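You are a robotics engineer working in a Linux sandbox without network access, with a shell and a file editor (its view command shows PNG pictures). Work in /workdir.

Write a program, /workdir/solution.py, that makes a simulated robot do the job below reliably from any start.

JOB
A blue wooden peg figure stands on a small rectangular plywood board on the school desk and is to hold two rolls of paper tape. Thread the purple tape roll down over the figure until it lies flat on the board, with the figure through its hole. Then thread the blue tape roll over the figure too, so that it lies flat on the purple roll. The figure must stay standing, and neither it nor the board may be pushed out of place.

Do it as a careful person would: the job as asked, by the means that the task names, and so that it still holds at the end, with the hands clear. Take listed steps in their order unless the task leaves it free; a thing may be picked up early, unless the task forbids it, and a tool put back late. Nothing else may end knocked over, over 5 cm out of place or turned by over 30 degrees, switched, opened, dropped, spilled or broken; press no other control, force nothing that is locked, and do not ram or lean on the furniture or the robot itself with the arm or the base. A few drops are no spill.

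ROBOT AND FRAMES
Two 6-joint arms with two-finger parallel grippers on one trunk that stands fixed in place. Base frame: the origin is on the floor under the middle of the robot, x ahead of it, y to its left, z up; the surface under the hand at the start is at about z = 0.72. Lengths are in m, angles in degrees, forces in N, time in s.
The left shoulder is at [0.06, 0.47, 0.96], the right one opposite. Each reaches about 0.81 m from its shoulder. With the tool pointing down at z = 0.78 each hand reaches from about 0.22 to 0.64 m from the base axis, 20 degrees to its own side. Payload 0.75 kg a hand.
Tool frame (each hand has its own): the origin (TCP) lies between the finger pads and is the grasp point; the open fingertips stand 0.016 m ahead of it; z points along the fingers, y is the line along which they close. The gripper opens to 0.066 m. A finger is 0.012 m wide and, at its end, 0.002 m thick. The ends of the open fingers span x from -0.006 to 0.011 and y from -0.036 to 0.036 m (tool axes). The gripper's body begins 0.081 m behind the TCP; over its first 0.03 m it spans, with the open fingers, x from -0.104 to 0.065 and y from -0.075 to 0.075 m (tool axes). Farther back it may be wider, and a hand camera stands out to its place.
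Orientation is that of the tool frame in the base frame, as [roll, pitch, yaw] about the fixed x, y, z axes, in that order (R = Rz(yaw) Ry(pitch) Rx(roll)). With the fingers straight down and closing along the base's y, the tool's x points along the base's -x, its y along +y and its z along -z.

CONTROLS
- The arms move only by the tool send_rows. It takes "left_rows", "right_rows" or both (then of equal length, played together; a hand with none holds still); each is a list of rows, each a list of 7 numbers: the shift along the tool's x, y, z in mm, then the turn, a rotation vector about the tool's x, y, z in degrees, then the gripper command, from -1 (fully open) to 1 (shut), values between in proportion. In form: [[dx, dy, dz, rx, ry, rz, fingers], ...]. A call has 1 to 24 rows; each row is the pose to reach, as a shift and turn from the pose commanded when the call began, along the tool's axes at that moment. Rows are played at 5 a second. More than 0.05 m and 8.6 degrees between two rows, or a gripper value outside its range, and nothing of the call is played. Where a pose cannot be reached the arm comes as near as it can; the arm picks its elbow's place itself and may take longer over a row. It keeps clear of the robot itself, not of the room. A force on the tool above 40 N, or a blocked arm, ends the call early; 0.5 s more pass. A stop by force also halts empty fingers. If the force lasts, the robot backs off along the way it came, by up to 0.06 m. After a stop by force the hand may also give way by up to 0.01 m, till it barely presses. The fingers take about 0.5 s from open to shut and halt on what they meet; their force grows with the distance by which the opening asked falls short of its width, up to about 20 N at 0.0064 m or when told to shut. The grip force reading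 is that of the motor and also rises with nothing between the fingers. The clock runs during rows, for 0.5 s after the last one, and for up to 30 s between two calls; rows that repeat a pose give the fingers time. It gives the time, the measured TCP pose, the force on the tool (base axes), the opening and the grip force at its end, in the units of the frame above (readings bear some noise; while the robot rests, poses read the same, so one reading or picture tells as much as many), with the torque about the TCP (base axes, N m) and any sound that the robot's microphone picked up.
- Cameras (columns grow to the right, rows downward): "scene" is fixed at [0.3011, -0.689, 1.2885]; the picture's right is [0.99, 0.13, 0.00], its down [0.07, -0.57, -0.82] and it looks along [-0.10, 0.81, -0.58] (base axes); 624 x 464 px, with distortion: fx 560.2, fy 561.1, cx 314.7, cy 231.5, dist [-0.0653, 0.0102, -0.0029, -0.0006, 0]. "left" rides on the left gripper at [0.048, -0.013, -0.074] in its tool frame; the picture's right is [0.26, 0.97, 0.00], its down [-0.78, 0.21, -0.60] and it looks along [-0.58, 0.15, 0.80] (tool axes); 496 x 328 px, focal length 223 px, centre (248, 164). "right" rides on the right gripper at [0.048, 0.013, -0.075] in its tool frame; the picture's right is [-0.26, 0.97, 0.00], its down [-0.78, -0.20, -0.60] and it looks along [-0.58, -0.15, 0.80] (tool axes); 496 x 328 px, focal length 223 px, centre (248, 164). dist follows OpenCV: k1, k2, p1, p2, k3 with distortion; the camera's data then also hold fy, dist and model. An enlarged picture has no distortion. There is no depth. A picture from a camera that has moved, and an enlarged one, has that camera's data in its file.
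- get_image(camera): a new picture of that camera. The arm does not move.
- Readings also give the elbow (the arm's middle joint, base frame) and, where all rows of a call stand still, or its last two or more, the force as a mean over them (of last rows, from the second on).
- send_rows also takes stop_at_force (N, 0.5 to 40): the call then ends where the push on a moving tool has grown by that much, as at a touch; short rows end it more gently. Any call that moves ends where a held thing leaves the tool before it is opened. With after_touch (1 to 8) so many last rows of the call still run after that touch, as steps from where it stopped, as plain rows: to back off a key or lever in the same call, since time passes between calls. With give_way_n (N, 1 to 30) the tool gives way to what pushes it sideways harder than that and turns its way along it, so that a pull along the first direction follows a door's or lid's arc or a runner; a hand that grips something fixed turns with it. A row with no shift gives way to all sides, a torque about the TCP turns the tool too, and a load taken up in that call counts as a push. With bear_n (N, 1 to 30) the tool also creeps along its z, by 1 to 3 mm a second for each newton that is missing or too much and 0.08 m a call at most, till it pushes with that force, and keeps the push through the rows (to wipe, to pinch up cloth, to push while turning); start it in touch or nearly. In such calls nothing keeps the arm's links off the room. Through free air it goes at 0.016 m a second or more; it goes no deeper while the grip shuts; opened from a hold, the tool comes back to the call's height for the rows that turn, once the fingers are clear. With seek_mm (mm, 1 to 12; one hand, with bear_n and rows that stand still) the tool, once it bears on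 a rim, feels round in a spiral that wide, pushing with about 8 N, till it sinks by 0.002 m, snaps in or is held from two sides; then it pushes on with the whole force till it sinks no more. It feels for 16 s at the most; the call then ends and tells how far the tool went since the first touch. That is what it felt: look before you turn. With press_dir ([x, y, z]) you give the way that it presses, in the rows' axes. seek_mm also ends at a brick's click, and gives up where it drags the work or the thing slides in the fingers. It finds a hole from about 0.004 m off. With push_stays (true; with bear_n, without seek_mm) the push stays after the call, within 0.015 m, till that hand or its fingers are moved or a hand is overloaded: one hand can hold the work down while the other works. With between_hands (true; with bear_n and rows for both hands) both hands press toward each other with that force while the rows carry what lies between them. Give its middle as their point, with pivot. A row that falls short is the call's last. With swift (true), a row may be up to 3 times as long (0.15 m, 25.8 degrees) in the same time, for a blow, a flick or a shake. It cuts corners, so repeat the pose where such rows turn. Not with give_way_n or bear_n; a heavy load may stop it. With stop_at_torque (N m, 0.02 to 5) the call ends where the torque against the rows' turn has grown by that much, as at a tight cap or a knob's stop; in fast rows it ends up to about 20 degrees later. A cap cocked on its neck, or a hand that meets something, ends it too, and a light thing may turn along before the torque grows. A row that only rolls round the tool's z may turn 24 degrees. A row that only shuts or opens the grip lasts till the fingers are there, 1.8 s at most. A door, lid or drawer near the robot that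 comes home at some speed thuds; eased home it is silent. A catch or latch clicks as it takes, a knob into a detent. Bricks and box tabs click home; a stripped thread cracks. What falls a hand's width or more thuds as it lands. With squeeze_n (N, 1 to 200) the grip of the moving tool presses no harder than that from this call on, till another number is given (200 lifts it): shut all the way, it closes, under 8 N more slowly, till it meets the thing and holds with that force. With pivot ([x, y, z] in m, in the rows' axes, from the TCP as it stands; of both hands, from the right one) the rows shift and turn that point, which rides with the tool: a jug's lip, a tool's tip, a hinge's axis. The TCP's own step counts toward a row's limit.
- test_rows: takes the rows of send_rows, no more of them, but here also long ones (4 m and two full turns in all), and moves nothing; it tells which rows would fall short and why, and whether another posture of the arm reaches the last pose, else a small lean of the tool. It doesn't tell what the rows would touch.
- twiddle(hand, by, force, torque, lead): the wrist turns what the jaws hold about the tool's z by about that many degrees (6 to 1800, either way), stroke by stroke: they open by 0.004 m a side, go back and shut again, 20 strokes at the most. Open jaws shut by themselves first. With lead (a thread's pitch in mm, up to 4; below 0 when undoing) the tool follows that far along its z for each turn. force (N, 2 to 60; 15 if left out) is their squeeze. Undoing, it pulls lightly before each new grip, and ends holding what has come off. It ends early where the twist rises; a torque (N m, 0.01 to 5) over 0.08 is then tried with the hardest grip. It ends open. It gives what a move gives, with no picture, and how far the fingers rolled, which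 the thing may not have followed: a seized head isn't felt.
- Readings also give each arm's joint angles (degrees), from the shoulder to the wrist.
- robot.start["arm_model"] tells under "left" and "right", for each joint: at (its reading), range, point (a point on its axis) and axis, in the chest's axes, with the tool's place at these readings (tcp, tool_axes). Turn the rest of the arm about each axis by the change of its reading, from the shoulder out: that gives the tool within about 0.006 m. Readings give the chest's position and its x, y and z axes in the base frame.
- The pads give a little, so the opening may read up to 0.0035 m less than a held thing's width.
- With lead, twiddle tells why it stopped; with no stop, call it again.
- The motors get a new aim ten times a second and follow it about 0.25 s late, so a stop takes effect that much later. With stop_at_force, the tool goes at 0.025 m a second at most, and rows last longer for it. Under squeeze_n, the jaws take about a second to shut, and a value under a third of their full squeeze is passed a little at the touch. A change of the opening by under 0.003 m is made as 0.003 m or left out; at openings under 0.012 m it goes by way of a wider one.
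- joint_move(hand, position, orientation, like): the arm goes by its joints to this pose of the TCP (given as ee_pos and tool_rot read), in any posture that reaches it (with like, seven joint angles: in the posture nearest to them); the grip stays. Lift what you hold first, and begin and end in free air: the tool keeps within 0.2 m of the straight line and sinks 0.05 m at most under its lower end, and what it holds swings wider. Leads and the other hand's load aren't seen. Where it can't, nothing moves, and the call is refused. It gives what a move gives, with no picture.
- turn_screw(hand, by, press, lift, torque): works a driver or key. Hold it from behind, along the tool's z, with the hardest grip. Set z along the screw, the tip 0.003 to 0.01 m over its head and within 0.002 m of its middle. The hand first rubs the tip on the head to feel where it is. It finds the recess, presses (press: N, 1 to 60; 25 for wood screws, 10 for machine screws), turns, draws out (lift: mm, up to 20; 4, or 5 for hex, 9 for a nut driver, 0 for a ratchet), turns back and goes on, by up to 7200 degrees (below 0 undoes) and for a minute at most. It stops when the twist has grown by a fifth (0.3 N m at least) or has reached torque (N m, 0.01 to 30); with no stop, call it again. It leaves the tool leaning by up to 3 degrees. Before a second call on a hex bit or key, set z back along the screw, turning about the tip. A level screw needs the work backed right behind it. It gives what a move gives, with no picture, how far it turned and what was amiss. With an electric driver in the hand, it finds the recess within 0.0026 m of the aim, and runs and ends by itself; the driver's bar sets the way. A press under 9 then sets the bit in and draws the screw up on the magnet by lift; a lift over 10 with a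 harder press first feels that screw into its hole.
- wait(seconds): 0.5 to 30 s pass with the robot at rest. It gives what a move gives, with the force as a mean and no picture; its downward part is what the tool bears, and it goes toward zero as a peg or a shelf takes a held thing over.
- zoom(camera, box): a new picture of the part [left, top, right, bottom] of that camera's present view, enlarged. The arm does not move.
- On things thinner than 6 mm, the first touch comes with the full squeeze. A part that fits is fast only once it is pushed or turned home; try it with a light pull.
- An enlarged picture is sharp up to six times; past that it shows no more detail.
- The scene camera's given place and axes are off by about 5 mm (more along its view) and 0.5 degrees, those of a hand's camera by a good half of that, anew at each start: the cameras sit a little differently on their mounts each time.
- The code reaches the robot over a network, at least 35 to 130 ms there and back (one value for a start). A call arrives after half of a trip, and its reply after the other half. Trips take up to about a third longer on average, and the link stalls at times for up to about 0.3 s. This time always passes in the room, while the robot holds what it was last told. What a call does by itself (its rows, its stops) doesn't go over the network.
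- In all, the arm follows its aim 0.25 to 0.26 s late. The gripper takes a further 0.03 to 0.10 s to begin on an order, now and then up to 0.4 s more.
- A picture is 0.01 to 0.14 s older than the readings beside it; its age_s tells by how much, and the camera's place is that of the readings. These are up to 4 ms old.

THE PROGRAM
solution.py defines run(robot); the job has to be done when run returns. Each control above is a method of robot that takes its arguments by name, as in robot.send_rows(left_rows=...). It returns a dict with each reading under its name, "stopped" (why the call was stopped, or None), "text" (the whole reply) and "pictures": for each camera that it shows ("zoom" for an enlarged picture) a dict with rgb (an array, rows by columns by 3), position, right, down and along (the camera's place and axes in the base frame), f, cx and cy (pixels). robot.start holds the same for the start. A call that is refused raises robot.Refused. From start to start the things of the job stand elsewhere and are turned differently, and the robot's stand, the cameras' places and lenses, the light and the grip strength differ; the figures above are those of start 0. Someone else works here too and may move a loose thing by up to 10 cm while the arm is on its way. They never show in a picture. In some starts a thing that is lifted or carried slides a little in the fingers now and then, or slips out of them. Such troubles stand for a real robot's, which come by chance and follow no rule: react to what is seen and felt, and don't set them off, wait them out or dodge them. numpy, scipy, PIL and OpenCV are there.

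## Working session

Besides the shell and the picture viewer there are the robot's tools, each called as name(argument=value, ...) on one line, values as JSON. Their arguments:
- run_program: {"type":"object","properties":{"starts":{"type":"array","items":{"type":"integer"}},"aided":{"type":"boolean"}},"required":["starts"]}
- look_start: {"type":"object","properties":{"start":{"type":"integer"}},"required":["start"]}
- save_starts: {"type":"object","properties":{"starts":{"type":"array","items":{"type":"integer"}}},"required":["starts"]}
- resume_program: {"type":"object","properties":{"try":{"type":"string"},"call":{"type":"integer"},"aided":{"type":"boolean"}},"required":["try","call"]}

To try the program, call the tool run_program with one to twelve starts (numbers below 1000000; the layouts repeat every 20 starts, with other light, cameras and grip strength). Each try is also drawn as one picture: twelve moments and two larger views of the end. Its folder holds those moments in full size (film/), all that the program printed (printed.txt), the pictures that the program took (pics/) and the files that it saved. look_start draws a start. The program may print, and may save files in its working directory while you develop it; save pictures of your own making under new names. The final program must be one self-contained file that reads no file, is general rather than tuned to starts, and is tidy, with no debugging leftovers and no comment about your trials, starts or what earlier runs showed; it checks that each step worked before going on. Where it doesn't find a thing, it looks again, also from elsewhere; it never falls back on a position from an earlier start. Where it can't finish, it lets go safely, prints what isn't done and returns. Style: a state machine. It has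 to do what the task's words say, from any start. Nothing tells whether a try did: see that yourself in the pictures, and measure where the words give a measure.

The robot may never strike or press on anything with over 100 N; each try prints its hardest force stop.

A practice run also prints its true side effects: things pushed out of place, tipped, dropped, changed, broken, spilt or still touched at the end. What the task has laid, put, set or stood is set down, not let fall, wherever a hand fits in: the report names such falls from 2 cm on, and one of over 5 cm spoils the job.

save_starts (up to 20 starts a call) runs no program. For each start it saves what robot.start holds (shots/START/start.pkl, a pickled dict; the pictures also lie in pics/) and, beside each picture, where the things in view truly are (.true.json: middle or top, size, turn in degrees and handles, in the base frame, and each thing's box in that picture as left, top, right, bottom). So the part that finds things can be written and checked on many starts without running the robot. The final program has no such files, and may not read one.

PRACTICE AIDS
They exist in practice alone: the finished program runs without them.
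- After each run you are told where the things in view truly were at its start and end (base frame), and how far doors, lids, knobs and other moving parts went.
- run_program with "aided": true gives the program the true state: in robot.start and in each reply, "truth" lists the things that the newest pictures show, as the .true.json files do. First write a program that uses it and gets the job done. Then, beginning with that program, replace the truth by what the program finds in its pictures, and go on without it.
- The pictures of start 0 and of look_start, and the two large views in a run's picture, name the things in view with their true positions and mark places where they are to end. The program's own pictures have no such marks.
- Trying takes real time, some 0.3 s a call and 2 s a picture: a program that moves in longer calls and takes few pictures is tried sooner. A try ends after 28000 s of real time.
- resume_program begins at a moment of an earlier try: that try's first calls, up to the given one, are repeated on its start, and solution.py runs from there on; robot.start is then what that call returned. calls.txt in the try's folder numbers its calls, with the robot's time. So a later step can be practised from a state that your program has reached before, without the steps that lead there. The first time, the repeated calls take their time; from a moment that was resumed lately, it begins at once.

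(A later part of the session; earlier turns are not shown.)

View /workdir/pics/s.png

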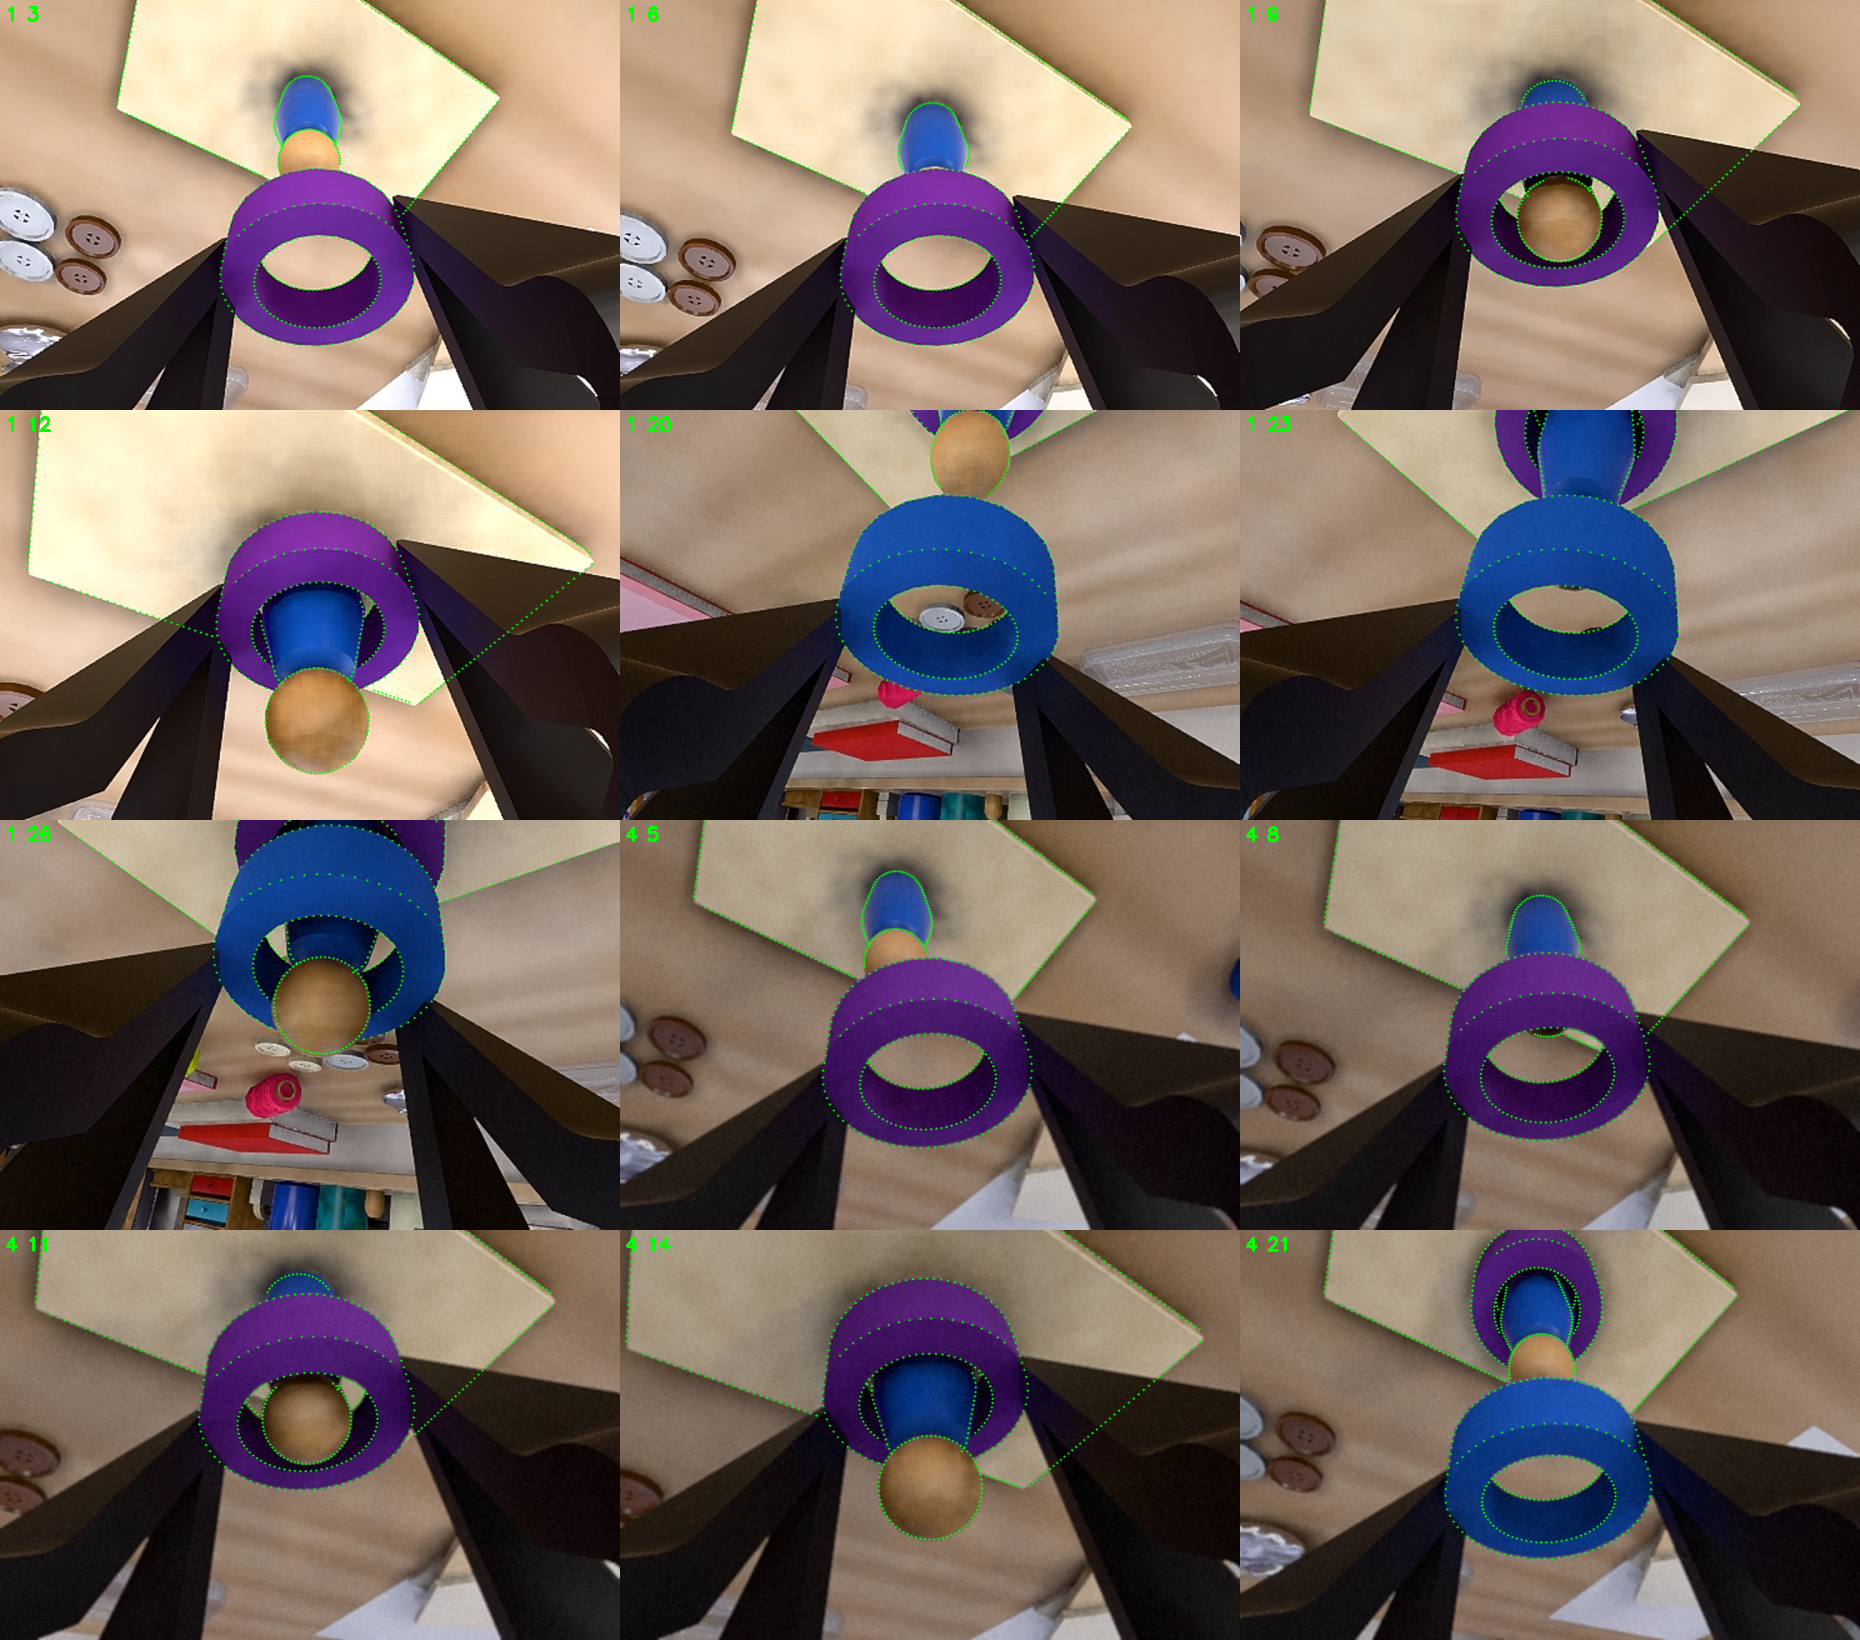

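```bash
cd /workdir && ls && ls dev runs && cat dev/p1.py
```

```text
dev
ov.py
ov2.py
pics
runs
shots
solution.py
start0
dev:
an1.py
base.py
data.pkl
dbg.py
e1.py
e2.py
kin.py
p1.py
p2.py
sheet.py
t1.py
t2.py
t3.py
tips.py

runs:
002_start0
003_start0
004_start1
005_start1
005_start4
"""Threads the purple and then the blue tape roll over the standing peg figure.

The scene camera finds the things roughly. Whatever needs millimetres is measured in the hand
camera, by fitting the outlines of the roll, the figure and the board, because the arms' own
readings are several millimetres and degrees off. The job itself is the state machine in Job.
"""
from collections import namedtuple

import cv2
import numpy as np
from scipy.spatial.transform import Rotation

# The things, in metres.
DESK_Z = 0.72
BOARD_LENGTH, BOARD_WIDTH, BOARD_THICKNESS = 0.14, 0.08, 0.008
ROLL_RADIUS, HOLE_RADIUS, ROLL_HEIGHT = 0.0239, 0.0157, 0.015
BODY_PROFILE = np.array([(0.0, 0.0108), (0.021, 0.0127), (0.037, 0.0088), (0.041, 0.005)])  # height, radius
HEAD_HEIGHT, HEAD_RADIUS = 0.050, 0.0102
FIGURE_HEIGHT = HEAD_HEIGHT + HEAD_RADIUS

# The fingers: how far they reach beyond the TCP, and the open tips' outlines as the hand camera
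# sees them (tool x and y in millimetres, at that reach).
FINGER_REACH = 0.016
FAR_FINGER = [(5.4, 48.9), (9.1, 33.1), (-1.0, 33.1), (-17.5, 44.2)]
NEAR_FINGER = [(5.0, 45.0), (9.1, 33.1), (-1.0, 33.1), (-16.6, 38.6)]

UP = np.array([0.0, 0.0, 1.0])


# ----------------------------------------------------------------------------------- geometry

class Pose(namedtuple("Pose", "point frame")):
    """A roll's middle, the figure's foot or the middle of the board's top, and the thing's axes."""

    @property
    def axis(self):
        return self.frame[:, 2]

    def inside(self, other):
        """This pose in the other one's frame."""
        return Pose(other.frame.T @ (self.point - other.point), other.frame.T @ self.frame)

    def carried_by(self, other):
        """The reverse of inside."""
        return Pose(other.point + other.frame @ self.point, other.frame @ self.frame)


def upright(point):
    return Pose(np.array(point, float), np.eye(3))


def unit(v):
    return v / np.maximum(np.linalg.norm(v, axis=-1, keepdims=True), 1e-12)


def turn(vector):
    return Rotation.from_rotvec(vector).as_matrix()


def turn_vector(matrix):
    return Rotation.from_matrix(matrix).as_rotvec()


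def turn_between(a, b):
    """The smallest rotation that takes direction a to direction b."""
    normal = np.cross(a, b)
    return turn(unit(normal) * np.arctan2(np.linalg.norm(normal), a @ b))


def degrees_between(a, b):
    return float(np.degrees(np.arccos(np.clip(a @ b, -1, 1))))


def circle(centre, axis, radius, count=72):
    frame = turn_between(UP, axis)
    angles = np.linspace(0, 2 * np.pi, count, endpoint=False)[:, None]
    return centre + radius * (np.cos(angles) * frame[:, 0] + np.sin(angles) * frame[:, 1])


def along_and_across(pose, points):
    """The points' height along the pose's axis and their distance from it."""
    offset = points - pose.point
    along = offset @ pose.axis
    return along, np.linalg.norm(offset - along[..., None] * pose.axis, axis=-1)


# ------------------------------------------------------------------------------------- vision

class View:
    """A picture with its camera."""

    def __init__(self, picture, shift=0.0):
        self.rgb = np.asarray(picture["rgb"], np.uint8)
        self.smooth = cv2.GaussianBlur(self.rgb.astype(np.float32), (0, 0), 0.8)
        self.size = np.array(self.rgb.shape[1::-1])
        self.origin = np.array(picture["position"], float) + shift
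        self.axes = Rotation.from_matrix([picture[k] for k in ("right", "down", "along")]).as_matrix()
        self.focal = np.array([picture["f"], picture.get("fy", picture["f"])], float)
        self.centre = np.array([picture["cx"], picture["cy"]], float) - 0.5
        self.dist = np.array(picture.get("dist", np.zeros(5)), float)

    def project(self, points):
        local = (points - self.origin) @ self.axes.T
        x, y = np.moveaxis(local[..., :2] / np.maximum(local[..., 2:], 1e-3), -1, 0)
        k1, k2, p1, p2, k3 = self.dist
        r2 = np.minimum(x * x + y * y, 2.0)
        gain = 1 + r2 * (k1 + r2 * (k2 + r2 * k3))
        bent = np.stack([x * gain + 2 * p1 * x * y + p2 * (r2 + 2 * x * x),
                         y * gain + 2 * p2 * x * y + p1 * (r2 + 2 * y * y)], -1)
        return bent * self.focal + self.centre

    def on_level(self, pixel, z):
        """Where the pixel's ray meets the level plane at height z, or None."""
        bent = ((np.asarray(pixel, float) - self.centre) / self.focal).reshape(1, 1, 2)
        ray = unit(np.append(cv2.undistortPoints(bent, np.eye(3), self.dist), 1.0) @ self.axes)
        if ray[2] > -0.1 or self.origin[2] <= z:
            return None
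        return self.origin + ray * (z - self.origin[2]) / ray[2]

    def pixels_per_metre(self, point):
        return self.focal[0] / max((point - self.origin) @ self.axes[2], 0.02)

    def shows(self, points, margin=0):
        pixels = self.project(points)
        return np.all((pixels >= margin) & (pixels <= self.size - 1 - margin), axis=-1)

    def sample(self, pixels):
        pixels = pixels.astype(np.float32)
        return cv2.remap(self.smooth, pixels[..., 0], pixels[..., 1], cv2.INTER_LINEAR,
                         borderMode=cv2.BORDER_REPLICATE)

    def hull_mask(self, points):
        mask = np.zeros(self.rgb.shape[:2], np.uint8)
        pixels = np.clip(self.project(points), -4000, 4000)
        cv2.fillConvexPoly(mask, cv2.convexHull(np.round(pixels * 16).astype(np.int32)), 1, shift=4)
        return mask > 0

    def within(self, points, solid, margin=0.0):
        """Which of the points appear inside the outline of a convex solid, by margin pixels."""
        hull = cv2.convexHull(self.project(solid).astype(np.float32))
        return np.array([cv2.pointPolygonTest(hull, tuple(p), True) > margin for p in self.project(points)])

    def circle_normals(self, points):
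        pixels = self.project(points)
        normals = unit(np.roll(pixels, 1, 0) - np.roll(pixels, -1, 0))[:, ::-1] * (1, -1)
        return normals * np.sign(np.sum(normals * (pixels - pixels.mean(0))))


def has_colour(rgb, colour):
    red, green, blue = rgb[..., 0], rgb[..., 1], rgb[..., 2]
    if colour == "purple":
        return (blue - green > 0.33 * blue + 8) & (red - green > 0.3 * (blue - green)) & (red < 1.1 * blue)
    if colour == "blue":
        return (blue - red > 0.4 * blue + 14) & (green > red - 0.05 * blue) & (green < 0.8 * blue)
    if colour == "wood":
        return (red > 50) & (red > 1.2 * blue) & (red > green)
    return (green > 70) & (green > 0.95 * blue) & (green > 0.7 * red)  # pale plywood


# Points on a thing's edges, their normals in the picture (pointing away from the colour), the
# colour beside them, and which of them can be sought from afar as the place where that colour ends.
Outline = namedtuple("Outline", "points normals colour border")


def hull_outline(view, points, colour, count=90):
    """Evenly spaced points on the outline of a convex solid."""
    pixels = view.project(points)
    order = cv2.convexHull(pixels.astype(np.float32), returnPoints=False)[:, 0]
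    order = np.append(order, order[0])
    steps = np.diff(pixels[order], axis=0)
    length = np.append(0, np.cumsum(np.linalg.norm(steps, axis=1)))
    spots = (np.arange(count) + 0.5) * length[-1] / count
    spaced = np.stack([np.interp(spots, length, points[order, k]) for k in range(3)], 1)
    tangents = unit(steps[np.clip(np.searchsorted(length, spots) - 1, 0, len(steps) - 1)])
    return Outline(spaced, tangents[:, ::-1] * (1, -1), colour, np.ones(count, bool))


class Roll:
    """The shape of a tape roll."""
    middle = 0.0

    def __init__(self, colour):
        self.colour = colour

    def contains(self, pose, points, margin):
        along, across = along_and_across(pose, points)
        return ((abs(along) < ROLL_HEIGHT / 2 + margin) & (across < ROLL_RADIUS + margin)
                & (across > HOLE_RADIUS - margin))

    def rims(self, view, pose, radius):
        """The rim that faces the camera, and the other one."""
        half = pose.axis * np.copysign(ROLL_HEIGHT / 2, (view.origin - pose.point) @ pose.axis)
        return circle(pose.point + half, pose.axis, radius), circle(pose.point - half, pose.axis, radius)

    def mask(self, view, pose):
        near, far = self.rims(view, pose, HOLE_RADIUS)
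        hole = view.hull_mask(near) & view.hull_mask(far)
        return view.hull_mask(np.vstack(self.rims(view, pose, ROLL_RADIUS))) & ~hole

    coloured_mask = mask

    def outlines(self, view, pose):
        outer = self.rims(view, pose, ROLL_RADIUS)
        near, far = self.rims(view, pose, HOLE_RADIUS)
        crease = np.sum(unit(outer[0] - outer[0].mean(0)) * unit(view.origin - outer[0]), 1) > 0.25
        through = view.within(far, near)
        return [hull_outline(view, np.vstack(outer), self.colour),
                Outline(outer[0][crease], view.circle_normals(outer[0])[crease], self.colour, ~crease[crease]),
                Outline(near, -view.circle_normals(near), self.colour, view.within(near, far)),
                Outline(far[through], -view.circle_normals(far)[through], self.colour, through[through])]


class Figure:
    """The shape of the peg figure: a blue body of revolution under a wooden ball."""
    colour = "blue"
    middle = 0.018

    def contains(self, pose, points, margin):
        along, across = along_and_across(pose, points)
        body = (along > 0) & (along < BODY_PROFILE[-1, 0]) & (across < np.interp(along, *BODY_PROFILE.T) + margin)
        return body | (np.hypot(along - HEAD_HEIGHT, across) < HEAD_RADIUS + margin)

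    def body(self, pose):
        return np.vstack([circle(pose.point + height * pose.axis, pose.axis, radius)
                          for height, radius in BODY_PROFILE])

    def head(self, view, pose):
        centre = pose.point + HEAD_HEIGHT * pose.axis
        sight = view.origin - centre
        ratio = min(HEAD_RADIUS / np.linalg.norm(sight), 0.9)
        return circle(centre + sight * ratio ** 2, unit(sight), HEAD_RADIUS * np.sqrt(1 - ratio ** 2))

    def mask(self, view, pose):
        return view.hull_mask(self.body(pose)) | view.hull_mask(self.head(view, pose))

    def coloured_mask(self, view, pose):
        return view.hull_mask(self.body(pose)) & ~view.hull_mask(self.head(view, pose))

    def outlines(self, view, pose):
        body, head = self.body(pose), self.head(view, pose)
        normals, collar = view.circle_normals(head), view.within(head, body, 2)
        return [hull_outline(view, body, self.colour),
                Outline(head[collar], -normals[collar], self.colour, collar[collar]),
                Outline(head[~collar], normals[~collar], "wood", collar[~collar])]


class Board:
    """The shape of the board's top."""
    colour = "plywood"

    def contains(self, pose, points, margin):
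        return np.zeros(points.shape[:-1], bool)

    def corners(self, pose):
        signs = np.array([(1, 1, 0), (-1, 1, 0), (-1, -1, 0), (1, -1, 0)])
        return pose.point + signs * (BOARD_LENGTH / 2, BOARD_WIDTH / 2, 0) @ pose.frame.T

    def outlines(self, view, pose):
        corners, outlines = self.corners(pose), []
        for start, end in zip(corners, np.roll(corners, -1, 0)):
            count = int(np.linalg.norm(end - start) / 0.002)
            points = start + np.linspace(0.03, 0.97, count)[:, None] * (end - start)
            normals = unit(np.gradient(view.project(points), axis=0))[:, ::-1] * (-1, 1)
            outlines.append(Outline(points, normals, self.colour, np.ones(count, bool)))
        return outlines


FIGURE, BOARD = Figure(), Board()


def hidden(view, points, shape, pose, margin):
    """Which of the points the shape, grown by the margin, hides from the camera."""
    ways = np.arange(0.0, 0.16, 0.001)[:, None, None] * unit(view.origin - points)
    return shape.contains(pose, points + ways, margin).any(0)


def edge_offsets(view, pixels, normals, colour, border, reach, coarse):
    """How far along each normal the edge lies in the picture, in pixels; NaN where none is seen."""
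    pad = 4
    steps = np.arange(-reach - pad, reach + pad + 1, dtype=float)
    line = pixels[:, None] + steps[None, :, None] * normals[:, None]
    sideways = (normals[:, ::-1] * (1, -1))[:, None]
    profile = np.mean([view.sample(line + k * sideways) for k in (-1, 0, 1)], axis=0)
    own = has_colour(profile, colour)
    places, rows = steps[pad:-pad], np.arange(len(pixels))

    def shifted(values, by):
        return values[:, pad + by:len(steps) - pad + by]

    if coarse and colour != "plywood":
        ends = shifted(own, -2) & shifted(own, 0) & ~shifted(own, 1) & ~shifted(own, 3) & border[:, None]
        best = np.where(ends, abs(places), np.inf).argmin(1)
        return np.where(ends[rows, best], places[best] + 0.5, np.nan)
    change = np.gradient(profile, axis=1)
    slope = np.linalg.norm(change, axis=2)
    before, at, after = (shifted(slope, by) for by in (-1, 0, 1))
    peak = (at >= before) & (at >= after) & (at > 2.5) & (shifted(own, -2) | shifted(own, -4))
    if colour == "plywood":  # paler than the desk and its own sides, which are not as dark as a finger
        peak &= (shifted(change[..., 1], 0) < 0) & (shifted(profile[..., 0], 4) > 0.35 * shifted(profile[..., 0], -4))
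    score = np.where(peak, np.sqrt(at) * np.exp(-(places / reach) ** 2), 0)
    best = score.argmax(1)
    offsets = places + 0.5 * (after - before) / np.maximum(2 * at - before - after, 1e-6)
    return np.where(score[rows, best] > 0, offsets[rows, best], np.nan)


# support: the share of the visible outline that lies on edges; count: how many points that is.
Fit = namedtuple("Fit", "pose support count")


def fit_shape(view, shape, guess, others=(), spread=0.02, tilt=6.0, search=0.008):
    """Fits the shape's outlines to the picture's edges, beginning at and leaning on a guess.

    others are (shape, pose) pairs that may hide it. spread (m) and tilt (degrees) tell how far the
    guess may be off along and about its own axes, and search (m) how far to look for edges.
    """
    scale = view.pixels_per_metre(guess.point)
    noise = max(0.5, 0.00015 * scale)
    prior = np.zeros((6, 6))
    prior[:3, :3] = (guess.frame / np.square(spread)) @ guess.frame.T
    prior[3:, 3:] = (guess.frame / np.square(np.radians(tilt))) @ guess.frame.T
    wide = int(search * scale)
    stages = [(reach, True) for reach in (wide, wide, wide // 2) if reach > 3] + [(4, False), (3, False)]
    pose = guess
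    for reach, coarse in stages:
        rows, offsets = [], []
        for outline in shape.outlines(view, pose):
            usable = view.shows(outline.points, 4) & ~hidden(view, outline.points, shape, pose, -0.0007)
            for other, place in others:
                usable &= ~hidden(view, outline.points, other, place, 0.001)
            if usable.any():
                points, normals = outline.points[usable], outline.normals[usable]
                pixels = view.project(points)
                shift = np.stack([np.sum((view.project(points + step) - pixels) * normals, 1)
                                  for step in np.eye(3) * 1e-5], 1) / 1e-5
                rows.append(np.hstack([shift, np.cross(points - pose.point, shift)]))
                offsets.append(edge_offsets(view, pixels, normals, outline.colour, outline.border[usable],
                                            reach, coarse))
        visible = sum(map(len, offsets))
        if visible < 10:
            return Fit(guess, 0.0, 0)
        rows, offsets = np.vstack(rows), np.concatenate(offsets)
        rows, offsets = rows[np.isfinite(offsets)], offsets[np.isfinite(offsets)]
        drift = np.append(guess.point - pose.point, turn_vector(guess.frame @ pose.frame.T))
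        step = np.zeros(6)
        for width in np.geomspace(reach, max(2 * noise, reach / 5), 5):
            # Neighbouring edge points share their errors, so each counts for a ninth.
            weights = 1 / (1 + ((offsets - rows @ step) / width) ** 2) ** 2 / (3 * noise) ** 2
            step = np.linalg.solve(rows.T @ (rows * weights[:, None]) + prior,
                                   rows.T @ (weights * offsets) + prior @ drift)
        pose = Pose(pose.point + step[:3], turn(step[3:]) @ pose.frame)
    count = int(np.sum(abs(offsets - rows @ step) < 2 * noise))
    return Fit(pose, count / visible, count)


def overlap(view, shape, pose, others=()):
    """Intersection over union of the shape's coloured part and that colour close around it."""
    drawn = shape.coloured_mask(view, pose)
    width = 2 * int(np.clip(0.004 * view.pixels_per_metre(pose.point), 2, 20)) + 1
    region = cv2.dilate(drawn.astype(np.uint8), np.ones((width, width), np.uint8)) > 0
    for other, place in others:
        region &= ~other.mask(view, place)
    seen = has_colour(view.smooth, shape.colour)
    return np.sum(drawn & seen & region) / max(np.sum((drawn | seen) & region), 30)


def fingertip_shift(view, tool, side):
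    """How far the hand camera truly sits from its given place (tool axes), from the open fingertips."""
    light = cv2.resize(view.smooth.max(2), None, fx=2, fy=2, interpolation=cv2.INTER_CUBIC)
    half, slack = 44, 48
    rows, offsets = [], []
    for sign in (-1, 1):
        wedge = np.array(NEAR_FINGER if (sign > 0) == (side == "right") else FAR_FINGER) * (0.001, 0.001 * sign)
        points = tool.point + np.column_stack([wedge, np.full(4, FINGER_REACH)]) @ tool.frame.T
        tip = points[1:3].mean(0)
        middle = np.round(2 * view.project(tip) + 0.5).astype(int)
        drawn = np.zeros((2 * half + 1,) * 2, np.uint8)
        corners = 2 * view.project(points) + 0.5 - middle + half
        cv2.fillPoly(drawn, [np.round(corners * 16).astype(np.int32)], 1, shift=4)
        band = cv2.morphologyEx(drawn, cv2.MORPH_GRADIENT, np.ones((11, 11), np.uint8))
        band &= cv2.circle(np.zeros_like(drawn), (half, half), half, 1, -1)
        left, top = middle - half - slack
        window = light[top:top + 2 * (half + slack) + 1, left:left + 2 * (half + slack) + 1]
        inside, outside = (cv2.matchTemplate(window, (part / part.sum()).astype(np.float32), cv2.TM_CCORR)
                           for part in (band & drawn, band & (1 - drawn)))
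        column, row = cv2.minMaxLoc(outside - inside)[3]
        if inside[row, column] > 0.55 * outside[row, column]:
            return None
        offsets.append((np.array([column, row]) - slack) / 2)
        rows.append(np.stack([view.project(tip - step) - view.project(tip)
                              for step in tool.frame.T * 1e-4], 1) / 1e-4)
    rows, offsets = np.vstack(rows), np.concatenate(offsets)
    shift = np.linalg.lstsq(rows, offsets, rcond=None)[0]
    return shift if np.abs(rows @ shift - offsets).max() < 2.5 else None
```

```bash
cd /workdir && cat dev/p2.py && cat dev/e2.py && cat dev/t3.py && cat dev/dbg.py && cat dev/sheet.py
```

```text
# --------------------------------------------------------------------------------------- arms

def tool_axes(heading, lean):
    """Fingers down, leaning towards the heading, and closing level across it."""
    c, s, upright, out = np.cos(heading), np.sin(heading), np.cos(lean), np.sin(lean)
    return np.array([[-upright * c, -upright * s, -out], [-s, c, 0], [out * c, out * s, -upright]]).T


class Arm:
    """One arm. Moves lead each joint by the angle that its friction makes it trail."""
    JOINTS = [0, 1, 3, 4, 5, 6]
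    TRAIL = np.radians([0.2, 0.95, 0.45, 0.2, 0.22, 0.2])
    STILL = np.radians([0.025, 0.04, 0.04, 0.15, 0.06, 0.2])  # a joint stays put for less than this

    def __init__(self, robot, side):
        self.robot, self.side = robot, side
        model, chest = robot.start["arm_model"][side], np.array(robot.start["chest position"])
        self.zero = np.radians(model["at"])[self.JOINTS]
        self.pivots = np.array(model["point"])[self.JOINTS] + chest
        self.hinges = unit(np.array(model["axis"])[self.JOINTS])
        self.shoulder = self.pivots[1]
        self.read(robot.start)
        self.home = self.position, self.axes
        self.command = self.position, self.axes
        self.bias = np.zeros(6)
        self.trail = self.TRAIL.copy()
        self.doubt = np.array([np.diag([1.0, 0.1])] * 6)
        self.grip = -1.0

    def read(self, reply):
        self.position = np.array(reply[f"{self.side}_ee_pos"])
        self.axes = Rotation.from_euler("xyz", reply[f"{self.side}_tool_rot"], degrees=True).as_matrix()
        self.angles = np.radians(reply[f"{self.side}_joint angles"])[self.JOINTS]
        self.gap = reply[f"{self.side}_finger_gap"]

    def forward(self, angles):
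        rotation, shift, lines = np.eye(3), np.zeros(3), []
        for hinge, pivot, angle in zip(self.hinges, self.pivots, angles - self.zero):
            lines.append((rotation @ hinge, rotation @ pivot + shift))
            bend = turn(hinge * angle)
            shift, rotation = shift + rotation @ (pivot - bend @ pivot), rotation @ bend
        position = rotation @ self.home[0] + shift
        hinges, pivots = np.array(lines).transpose(1, 0, 2)
        return position, rotation @ self.home[1], np.hstack([np.cross(hinges, position - pivots), hinges]).T

    def inverse(self, position, axes, angles):
        weight = np.array([1, 1, 1, 0.1, 0.1, 0.1])
        for _ in range(12):
            here, facing, jacobian = self.forward(angles)
            error = np.append(position - here, turn_vector(axes @ facing.T)) * weight
            if np.abs(error).max() < 2e-5:
                break
            jacobian = jacobian * weight[:, None]
            angles = angles + np.clip(np.linalg.solve(jacobian.T @ jacobian + 2e-4 * np.eye(6),
                                                      jacobian.T @ error), -0.2, 0.2)
        return angles

    def heading(self, point):
        return np.arctan2(point[1] - self.shoulder[1], point[0] - self.shoulder[0])

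    def play(self, poses, grips=None, **options):
        """Sends poses as rows. Returns why the arm was stopped, or None."""
        grips = [self.grip] * len(poses) if grips is None else grips
        for first in range(0, len(poses), 24):
            origin, axes = self.command
            rows = [[*map(float, axes.T @ (p - origin) * 1000), *map(float, np.degrees(turn_vector(axes.T @ a))),
                     float(grip)] for (p, a), grip in zip(poses[first:first + 24], grips[first:first + 24])]
            reply = self.robot.send_rows(**{f"{self.side}_rows": rows}, **options)
            self.read(reply)
            self.grip = rows[-1][-1]
            if reply["stopped"]:
                self.command = self.position, self.axes
                return reply["stopped"]
            self.command = poses[first + len(rows) - 1]
        return None

    def move(self, position, axes=None, pace=0.025):
        """Moves the tool along a straight line, by about pace a row. Returns a stop's reason or None."""
        axes = self.axes if axes is None else axes
        way, swing = position - self.position, turn_vector(axes @ self.axes.T)
        count = int(np.ceil(max(1.5, np.linalg.norm(way) / pace, np.linalg.norm(swing) / np.radians(4))))
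        path = [self.inverse(self.position, self.axes, self.angles)]
        for share in (1 - np.cos(np.pi * np.arange(1, count + 1) / count)) / 2:
            path.append(self.inverse(self.position + share * way, turn(share * swing) @ self.axes, path[-1]))
        path = np.array(path)
        moving = np.ptp(path, axis=0) > self.STILL
        senses = np.sign(np.diff(path, axis=0)) * moving
        aims = np.where(moving, path, path[0]) + self.bias
        aims += self.trail * np.vstack([0.8 * senses[0], senses])
        stop = self.play([self.forward(aim)[:2] for aim in [*aims, aims[-1]]])
        if not stop:
            self.learn(aims[-1], senses[-1], np.linalg.norm(way))
        return stop

    def learn(self, aim, senses, distance):
        """Updates each joint's bias and trail from where it came to rest (a Kalman filter a joint)."""
        lag = np.clip(aim - self.inverse(self.position, self.axes, self.angles), -0.04, 0.04)
        for joint, sense in enumerate(senses):
            self.doubt[joint] += np.diag([0.01 + 2 * distance, 0.003 + 0.2 * distance])
            if sense:
                row = np.array([1.0, sense])
                gain = self.doubt[joint] @ row / (row @ self.doubt[joint] @ row + 0.06)
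                surprise = lag[joint] - self.bias[joint] - sense * self.trail[joint]
                self.bias[joint] += gain[0] * surprise
                self.trail[joint] = np.clip(self.trail[joint] + gain[1] * surprise, 0, 2.5 * self.TRAIL[joint])
                self.doubt[joint] -= np.outer(gain, row @ self.doubt[joint])

    def settle(self, position, axes=None, tolerance=0.001, pace=0.025):
        axes = self.axes if axes is None else axes
        for _ in range(4):
            stop = self.move(position, axes, pace)
            if stop or np.linalg.norm(position - self.position) < tolerance:
                break
        return stop

    def set_grip(self, *grips, **options):
        return self.play([self.command] * len(grips), grips, **options)

import pickle
np.set_printoptions(precision=1,suppress=True,linewidth=200)
LOG=[]
_mv=Arm.move
def mv(self,position,axes=None,pace=0.025):
    p0=self.position.copy(); ax=self.axes if axes is None else axes
    r=_mv(self,position,axes,pace)
    h=self.heading(position); H=turn(UP*h)
    print('  move',self.side,H.T@(position-p0)*1000,'err',H.T@(self.position-position)*1000,np.degrees(H.T@turn_vector(self.axes@ax.T)),'bias',np.degrees(self.bias)*10,'trail',np.degrees(self.trail)*10,r or '')
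    return r
Arm.move=mv
def pic(robot,arm,tag,box=None,cam=None,**kw):
    cam=cam or arm.side
    r=robot.get_image(camera=cam) if box is None else robot.zoom(camera=cam,box=[int(b) for b in box])
    p=r['pictures'][cam if box is None else 'zoom']
    LOG.append(dict(kind='pic',tag=tag,side=arm.side,cam=cam,pic=p,p=arm.position.copy(),R=arm.axes.copy(),truth=r.get('truth'),**kw))
    return p,r.get('truth')
def near(truth,name,p):
    return min([t for t in truth if t['name']==name],key=lambda t:np.linalg.norm(np.array(t['centre'])-p))
def run(robot):
    try: go(robot)
    finally: pickle.dump(LOG,open('log.pkl','wb'))
def go(robot):
    arms={s:Arm(robot,s) for s in ('right','left')}
    T=robot.start['truth']
    rolls=sorted([np.array(t['centre']) for t in T if t['name']=='paper tape roll'],key=lambda c:c[1])
    fig=np.array(near(T,'wooden peg figure',np.zeros(3))['centre']); fig[2]=0.728
    for level,(colour,c) in enumerate(zip(('purple','blue'),rolls)):
        need={s:max(np.linalg.norm((x-a.shoulder)[:2]) for x in (c,fig)) for s,a in arms.items()}
        side=min(need,key=need.get); arm=arms[side]; other=arms['left' if side=='right' else 'right']
        lean=np.arcsin(np.clip((need[side]-0.585)/0.2,0.17,0.6)); print(colour,side,np.degrees(lean))
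        park=np.array([0.33,0.33*np.sign(other.shoulder[1]),1.0]); other.move(park,tool_axes(other.heading(park),0.1))
        R=tool_axes(arm.heading(c),lean); grip=np.array([0.003,0,0.016])-(R.T@UP)*(-0.0045+0.005*np.sin(lean))*-1*0
        grip=np.array([0.003,0,0.012-0.005*np.tan(lean)])
        c=c.copy(); c[2]=0.7275; pose=Pose(c,UP); sh=Roll(colour); shifts=[]
        arm.move(np.array([*c[:2],0.88]),R)
        hs=[0.06,0.025,0.0]
        while hs:
            h=hs.pop(0)
            arm.settle(pose.point+UP*h-R@grip,R,pace=0.015)
            p,tr=pic(robot,arm,f'{colour} pick {h}')
            d=fingertip_shift(View(p),arm.position,arm.axes,side)
            if d is not None and h>0: shifts.append(d)
            shift=np.median(shifts,0)
            v=View(p,arm.axes@shift)
            f=fit_shape(v,sh,pose,search=0.015); f=fit_shape(v,sh,f.pose); pose=f.pose
            print('tip',d if d is None else d*1000,'roll err',(pose.point-near(tr,'paper tape roll',c)['centre'])*1000,np.degrees(pose.axis[:2]),f.support,f.overlap)
            if f.support<0.6:
                arm.move(arm.position+UP*0.06)
                p,tr=pic(robot,arm,'scene',cam='scene'); c=np.array(near(tr,'paper tape roll',c)['centre']); pose=Pose(c,UP); R=tool_axes(arm.heading(c),lean); hs=[0.06,0.025,0.0]
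        uv=v.project(fig+UP*0.03); s=v.pixels_per_metre(fig)*0.04
        if v.contains(uv,s*1.5): pic(robot,arm,'side',[uv[0]-1.5*s,uv[1]-s,uv[0]+1.5*s,uv[1]+s],shift=shift)
        arm.set_grip(1,1,1); print('gap',arm.gap)
        arm.settle(arm.position+UP*0.1,R); print('gap',arm.gap)
        R=tool_axes(arm.heading(fig),lean)
        goal=fig+UP*0.095-R@grip
        arm.settle(goal,R)
        for h in (0.095,0.095,0.08,0.068,0.056,0.046,0.036,0.026,0.018,0.0085):
            h=max(h,0.0085+0.015*level)
            goal[2]+=0
            p,tr=pic(robot,arm,f'{colour} h',[110,0,386,230] if h>0.05 else [110,40,386,260],shift=shift,colour=colour)
            t=near(tr,'paper tape roll',arm.position); print('true roll',(np.array(t['centre'])-fig)*1000,t['tilt'],'fig',near(tr,'wooden peg figure',fig)['centre'],near(tr,'wooden peg figure',fig)['tilt'],'read',(arm.position+arm.axes@grip-t['centre'])*1000)
            if arm.gap<0.03: return
            arm.settle(arm.position+fig+UP*h-t['centre'],R,tolerance=0.0008,pace=0.005)
            if h<0.009+0.015*level: break
        p,tr=pic(robot,arm,f'{colour} end',[110,40,386,260],shift=shift,colour=colour)
        arm.set_grip(0,-0.6,-1,-1)
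        arm.move(arm.position+UP*0.09,R,pace=0.012)
        p,tr=pic(robot,arm,f'{colour} after',shift=shift,colour=colour)
        arm.move(arm.position+UP*0.08,R)
import sys,pickle,time,json; sys.path.insert(0,'dev')
import p1
from p1 import *
from dbg import *
np.set_printoptions(precision=1,suppress=True,linewidth=200,sign=' ',floatmode='fixed')
ims=[]; DATA=[]
for run in ('005_start1','005_start4'):
  log=pickle.load(open(f'runs/{run}/log.pkl','rb')); last=None
  for i,l in enumerate(log):
    if 'colour' not in l or 'after' in l['tag']: continue
    v=View(l['pic'],l['R']@l['shift']); T=l['truth']
    g=lambda n:[t for t in T if t['name']==n]
    if not g('wooden peg figure') or not g('plywood plaque'): continue
    ft=np.array(g('wooden peg figure')[0]['centre'])-[0,0,.030]; bt=np.array(g('plywood plaque')[0]['centre'])+[0,0,.004]
    rt=max((np.array(t['centre']) for t in g('paper tape roll') if np.linalg.norm(np.array(t['centre'])-l['p'])<0.06),key=lambda c:c[2])
    sh=Roll(l['colour']); tool=Pose(l['p'],l['R'])
    if last!=l['colour']:
        held=upright(l['p']+l['R']@[.003,0,.011]).inside(tool); first=True; last=l['colour']; fig=upright(ft+held.carried_by(tool).point-rt)
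    r=fit_shape(v,sh,held.carried_by(tool),[(FIGURE,fig)],search=.012); r=fit_shape(v,sh,r.pose,[(FIGURE,fig)],search=.003); held=r.pose.inside(tool)
    oth=[(sh,r.pose)]
    if first:
        fig=upright(ft+r.pose.point-rt)
        fits=[fit_shape(v,BOARD,Pose(fig.point,turn(UP*np.radians(a))),oth+[(FIGURE,fig)],spread=.01,tilt=(4,4,15),search=.014) for a in range(0,180,15)]
        print([f.count for f in fits])
        b=max(fits,key=lambda f:f.count); b=fit_shape(v,BOARD,b.pose,oth+[(FIGURE,fig)],spread=.01,tilt=4,search=.003)
        fig=Pose(b.pose.point,b.pose.frame)
    else:
        rel=fig.inside(board)
        b=fit_shape(v,BOARD,board,oth+[(FIGURE,fig)],spread=.001,tilt=.4,search=.003); fig=rel.carried_by(b.pose)
    board=b.pose; first=False
    if l['colour']=='blue':
        pu=fit_shape(v,Roll('purple'),Pose(fig.point+fig.axis*.0075,fig.frame),oth+[(FIGURE,fig)],spread=.003,tilt=1,search=.004); oth.append((Roll('purple'),pu.pose))
    f=fit_shape(v,FIGURE,fig,oth,spread=(.002,.002,.0002),tilt=.2,search=.003); 
    fig=f.pose._replace(point=f.pose.point-board.axis*((f.pose.point-board.point)@board.axis),frame=board.frame)
    B=board.frame@turn(UP*np.pi/2); B=B if B[0,0]>0 else B@turn(UP*np.pi)
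    H=turn(UP*np.arctan2(l['R'][1,2],l['R'][0,2]))
    print(run[-2:],i,l['colour'][0],'h',round((rt-ft)[2]*1000),'up',np.degrees(board.axis[:2]),'roll-board err',H.T@(B.T@(r.pose.point-board.point)-(rt-bt))*1000,'roll-fig err',H.T@(B.T@(r.pose.point-f.pose.point)-(rt-ft))*1000,'tilt %.1f'%degrees_between(r.pose.axis,board.axis),'sup %.2f %.2f/%d %.2f/%d'%(r.support,b.support,b.count,f.support,f.count), (H.T@B.T@(pu.pose.point-board.point)*1000) if l['colour']=='blue' else '')
    ims.append((f'{run[-1]} {i}',draw(v,oth+[(FIGURE,f.pose),(BOARD,board)])))
    DATA.append((v,Pose(board.point+B@(ft-bt),board.frame),oth))
sheet(ims[::3][:12],'pics/s.png',cols=3,w=620)
pickle.dump(DATA,open('dev/data.pkl','wb'))
import sys; sys.path.insert(0,'dev')
from sheet import sheet
def draw(view,items,zoom=2):
    import cv2,numpy as np
    from p1 import hidden
    im=cv2.resize(view.rgb,None,fx=zoom,fy=zoom,interpolation=cv2.INTER_CUBIC)
    for shape,pose in items:
        for o in shape.outlines(view,pose):
            if not len(o.points): continue
            h=hidden(view,o.points,shape,pose,-0.0007)
            for s2,p2 in items:
                if s2 is not shape: h|=hidden(view,o.points,s2,p2,0.001)
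            for (u,v),n in zip(view.project(o.points)[~h],o.normals[~h]):
                a=((u+.5)*zoom-.5,(v+.5)*zoom-.5)
                cv2.circle(im,(int(a[0]*16),int(a[1]*16)),20,(0,255,0),-1,cv2.LINE_AA,4)
    return im
import sys,pickle,cv2,numpy as np
def sheet(ims,fn,cols=3,w=620):
    out=[]
    for t,im in ims:
        im=cv2.resize(im,(w,int(w*im.shape[0]/im.shape[1])),interpolation=cv2.INTER_AREA if im.shape[1]>w else cv2.INTER_CUBIC).copy()
        cv2.putText(im,t,(5,20),0,0.6,(0,255,0),2); out.append(im)
    h=max(i.shape[0] for i in out)
    out=[np.pad(i,((0,h-i.shape[0]),(0,0),(0,0))) for i in out]
    while len(out)%cols: out.append(np.zeros_like(out[0]))
    cv2.imwrite(fn,np.vstack([np.hstack(out[i:i+cols]) for i in range(0,len(out),cols)])[...,::-1])
if __name__=='__main__':
    log=pickle.load(open(sys.argv[1]+'/log.pkl','rb'))
    ims=[(l['tag'],l['pic']['rgb']) for l in log if l['kind']=='pic']
    a=int(sys.argv[2]) if len(sys.argv)>2 else 0
    print(len(ims))
    sheet(ims[a:a+9],'pics/s.png')
```

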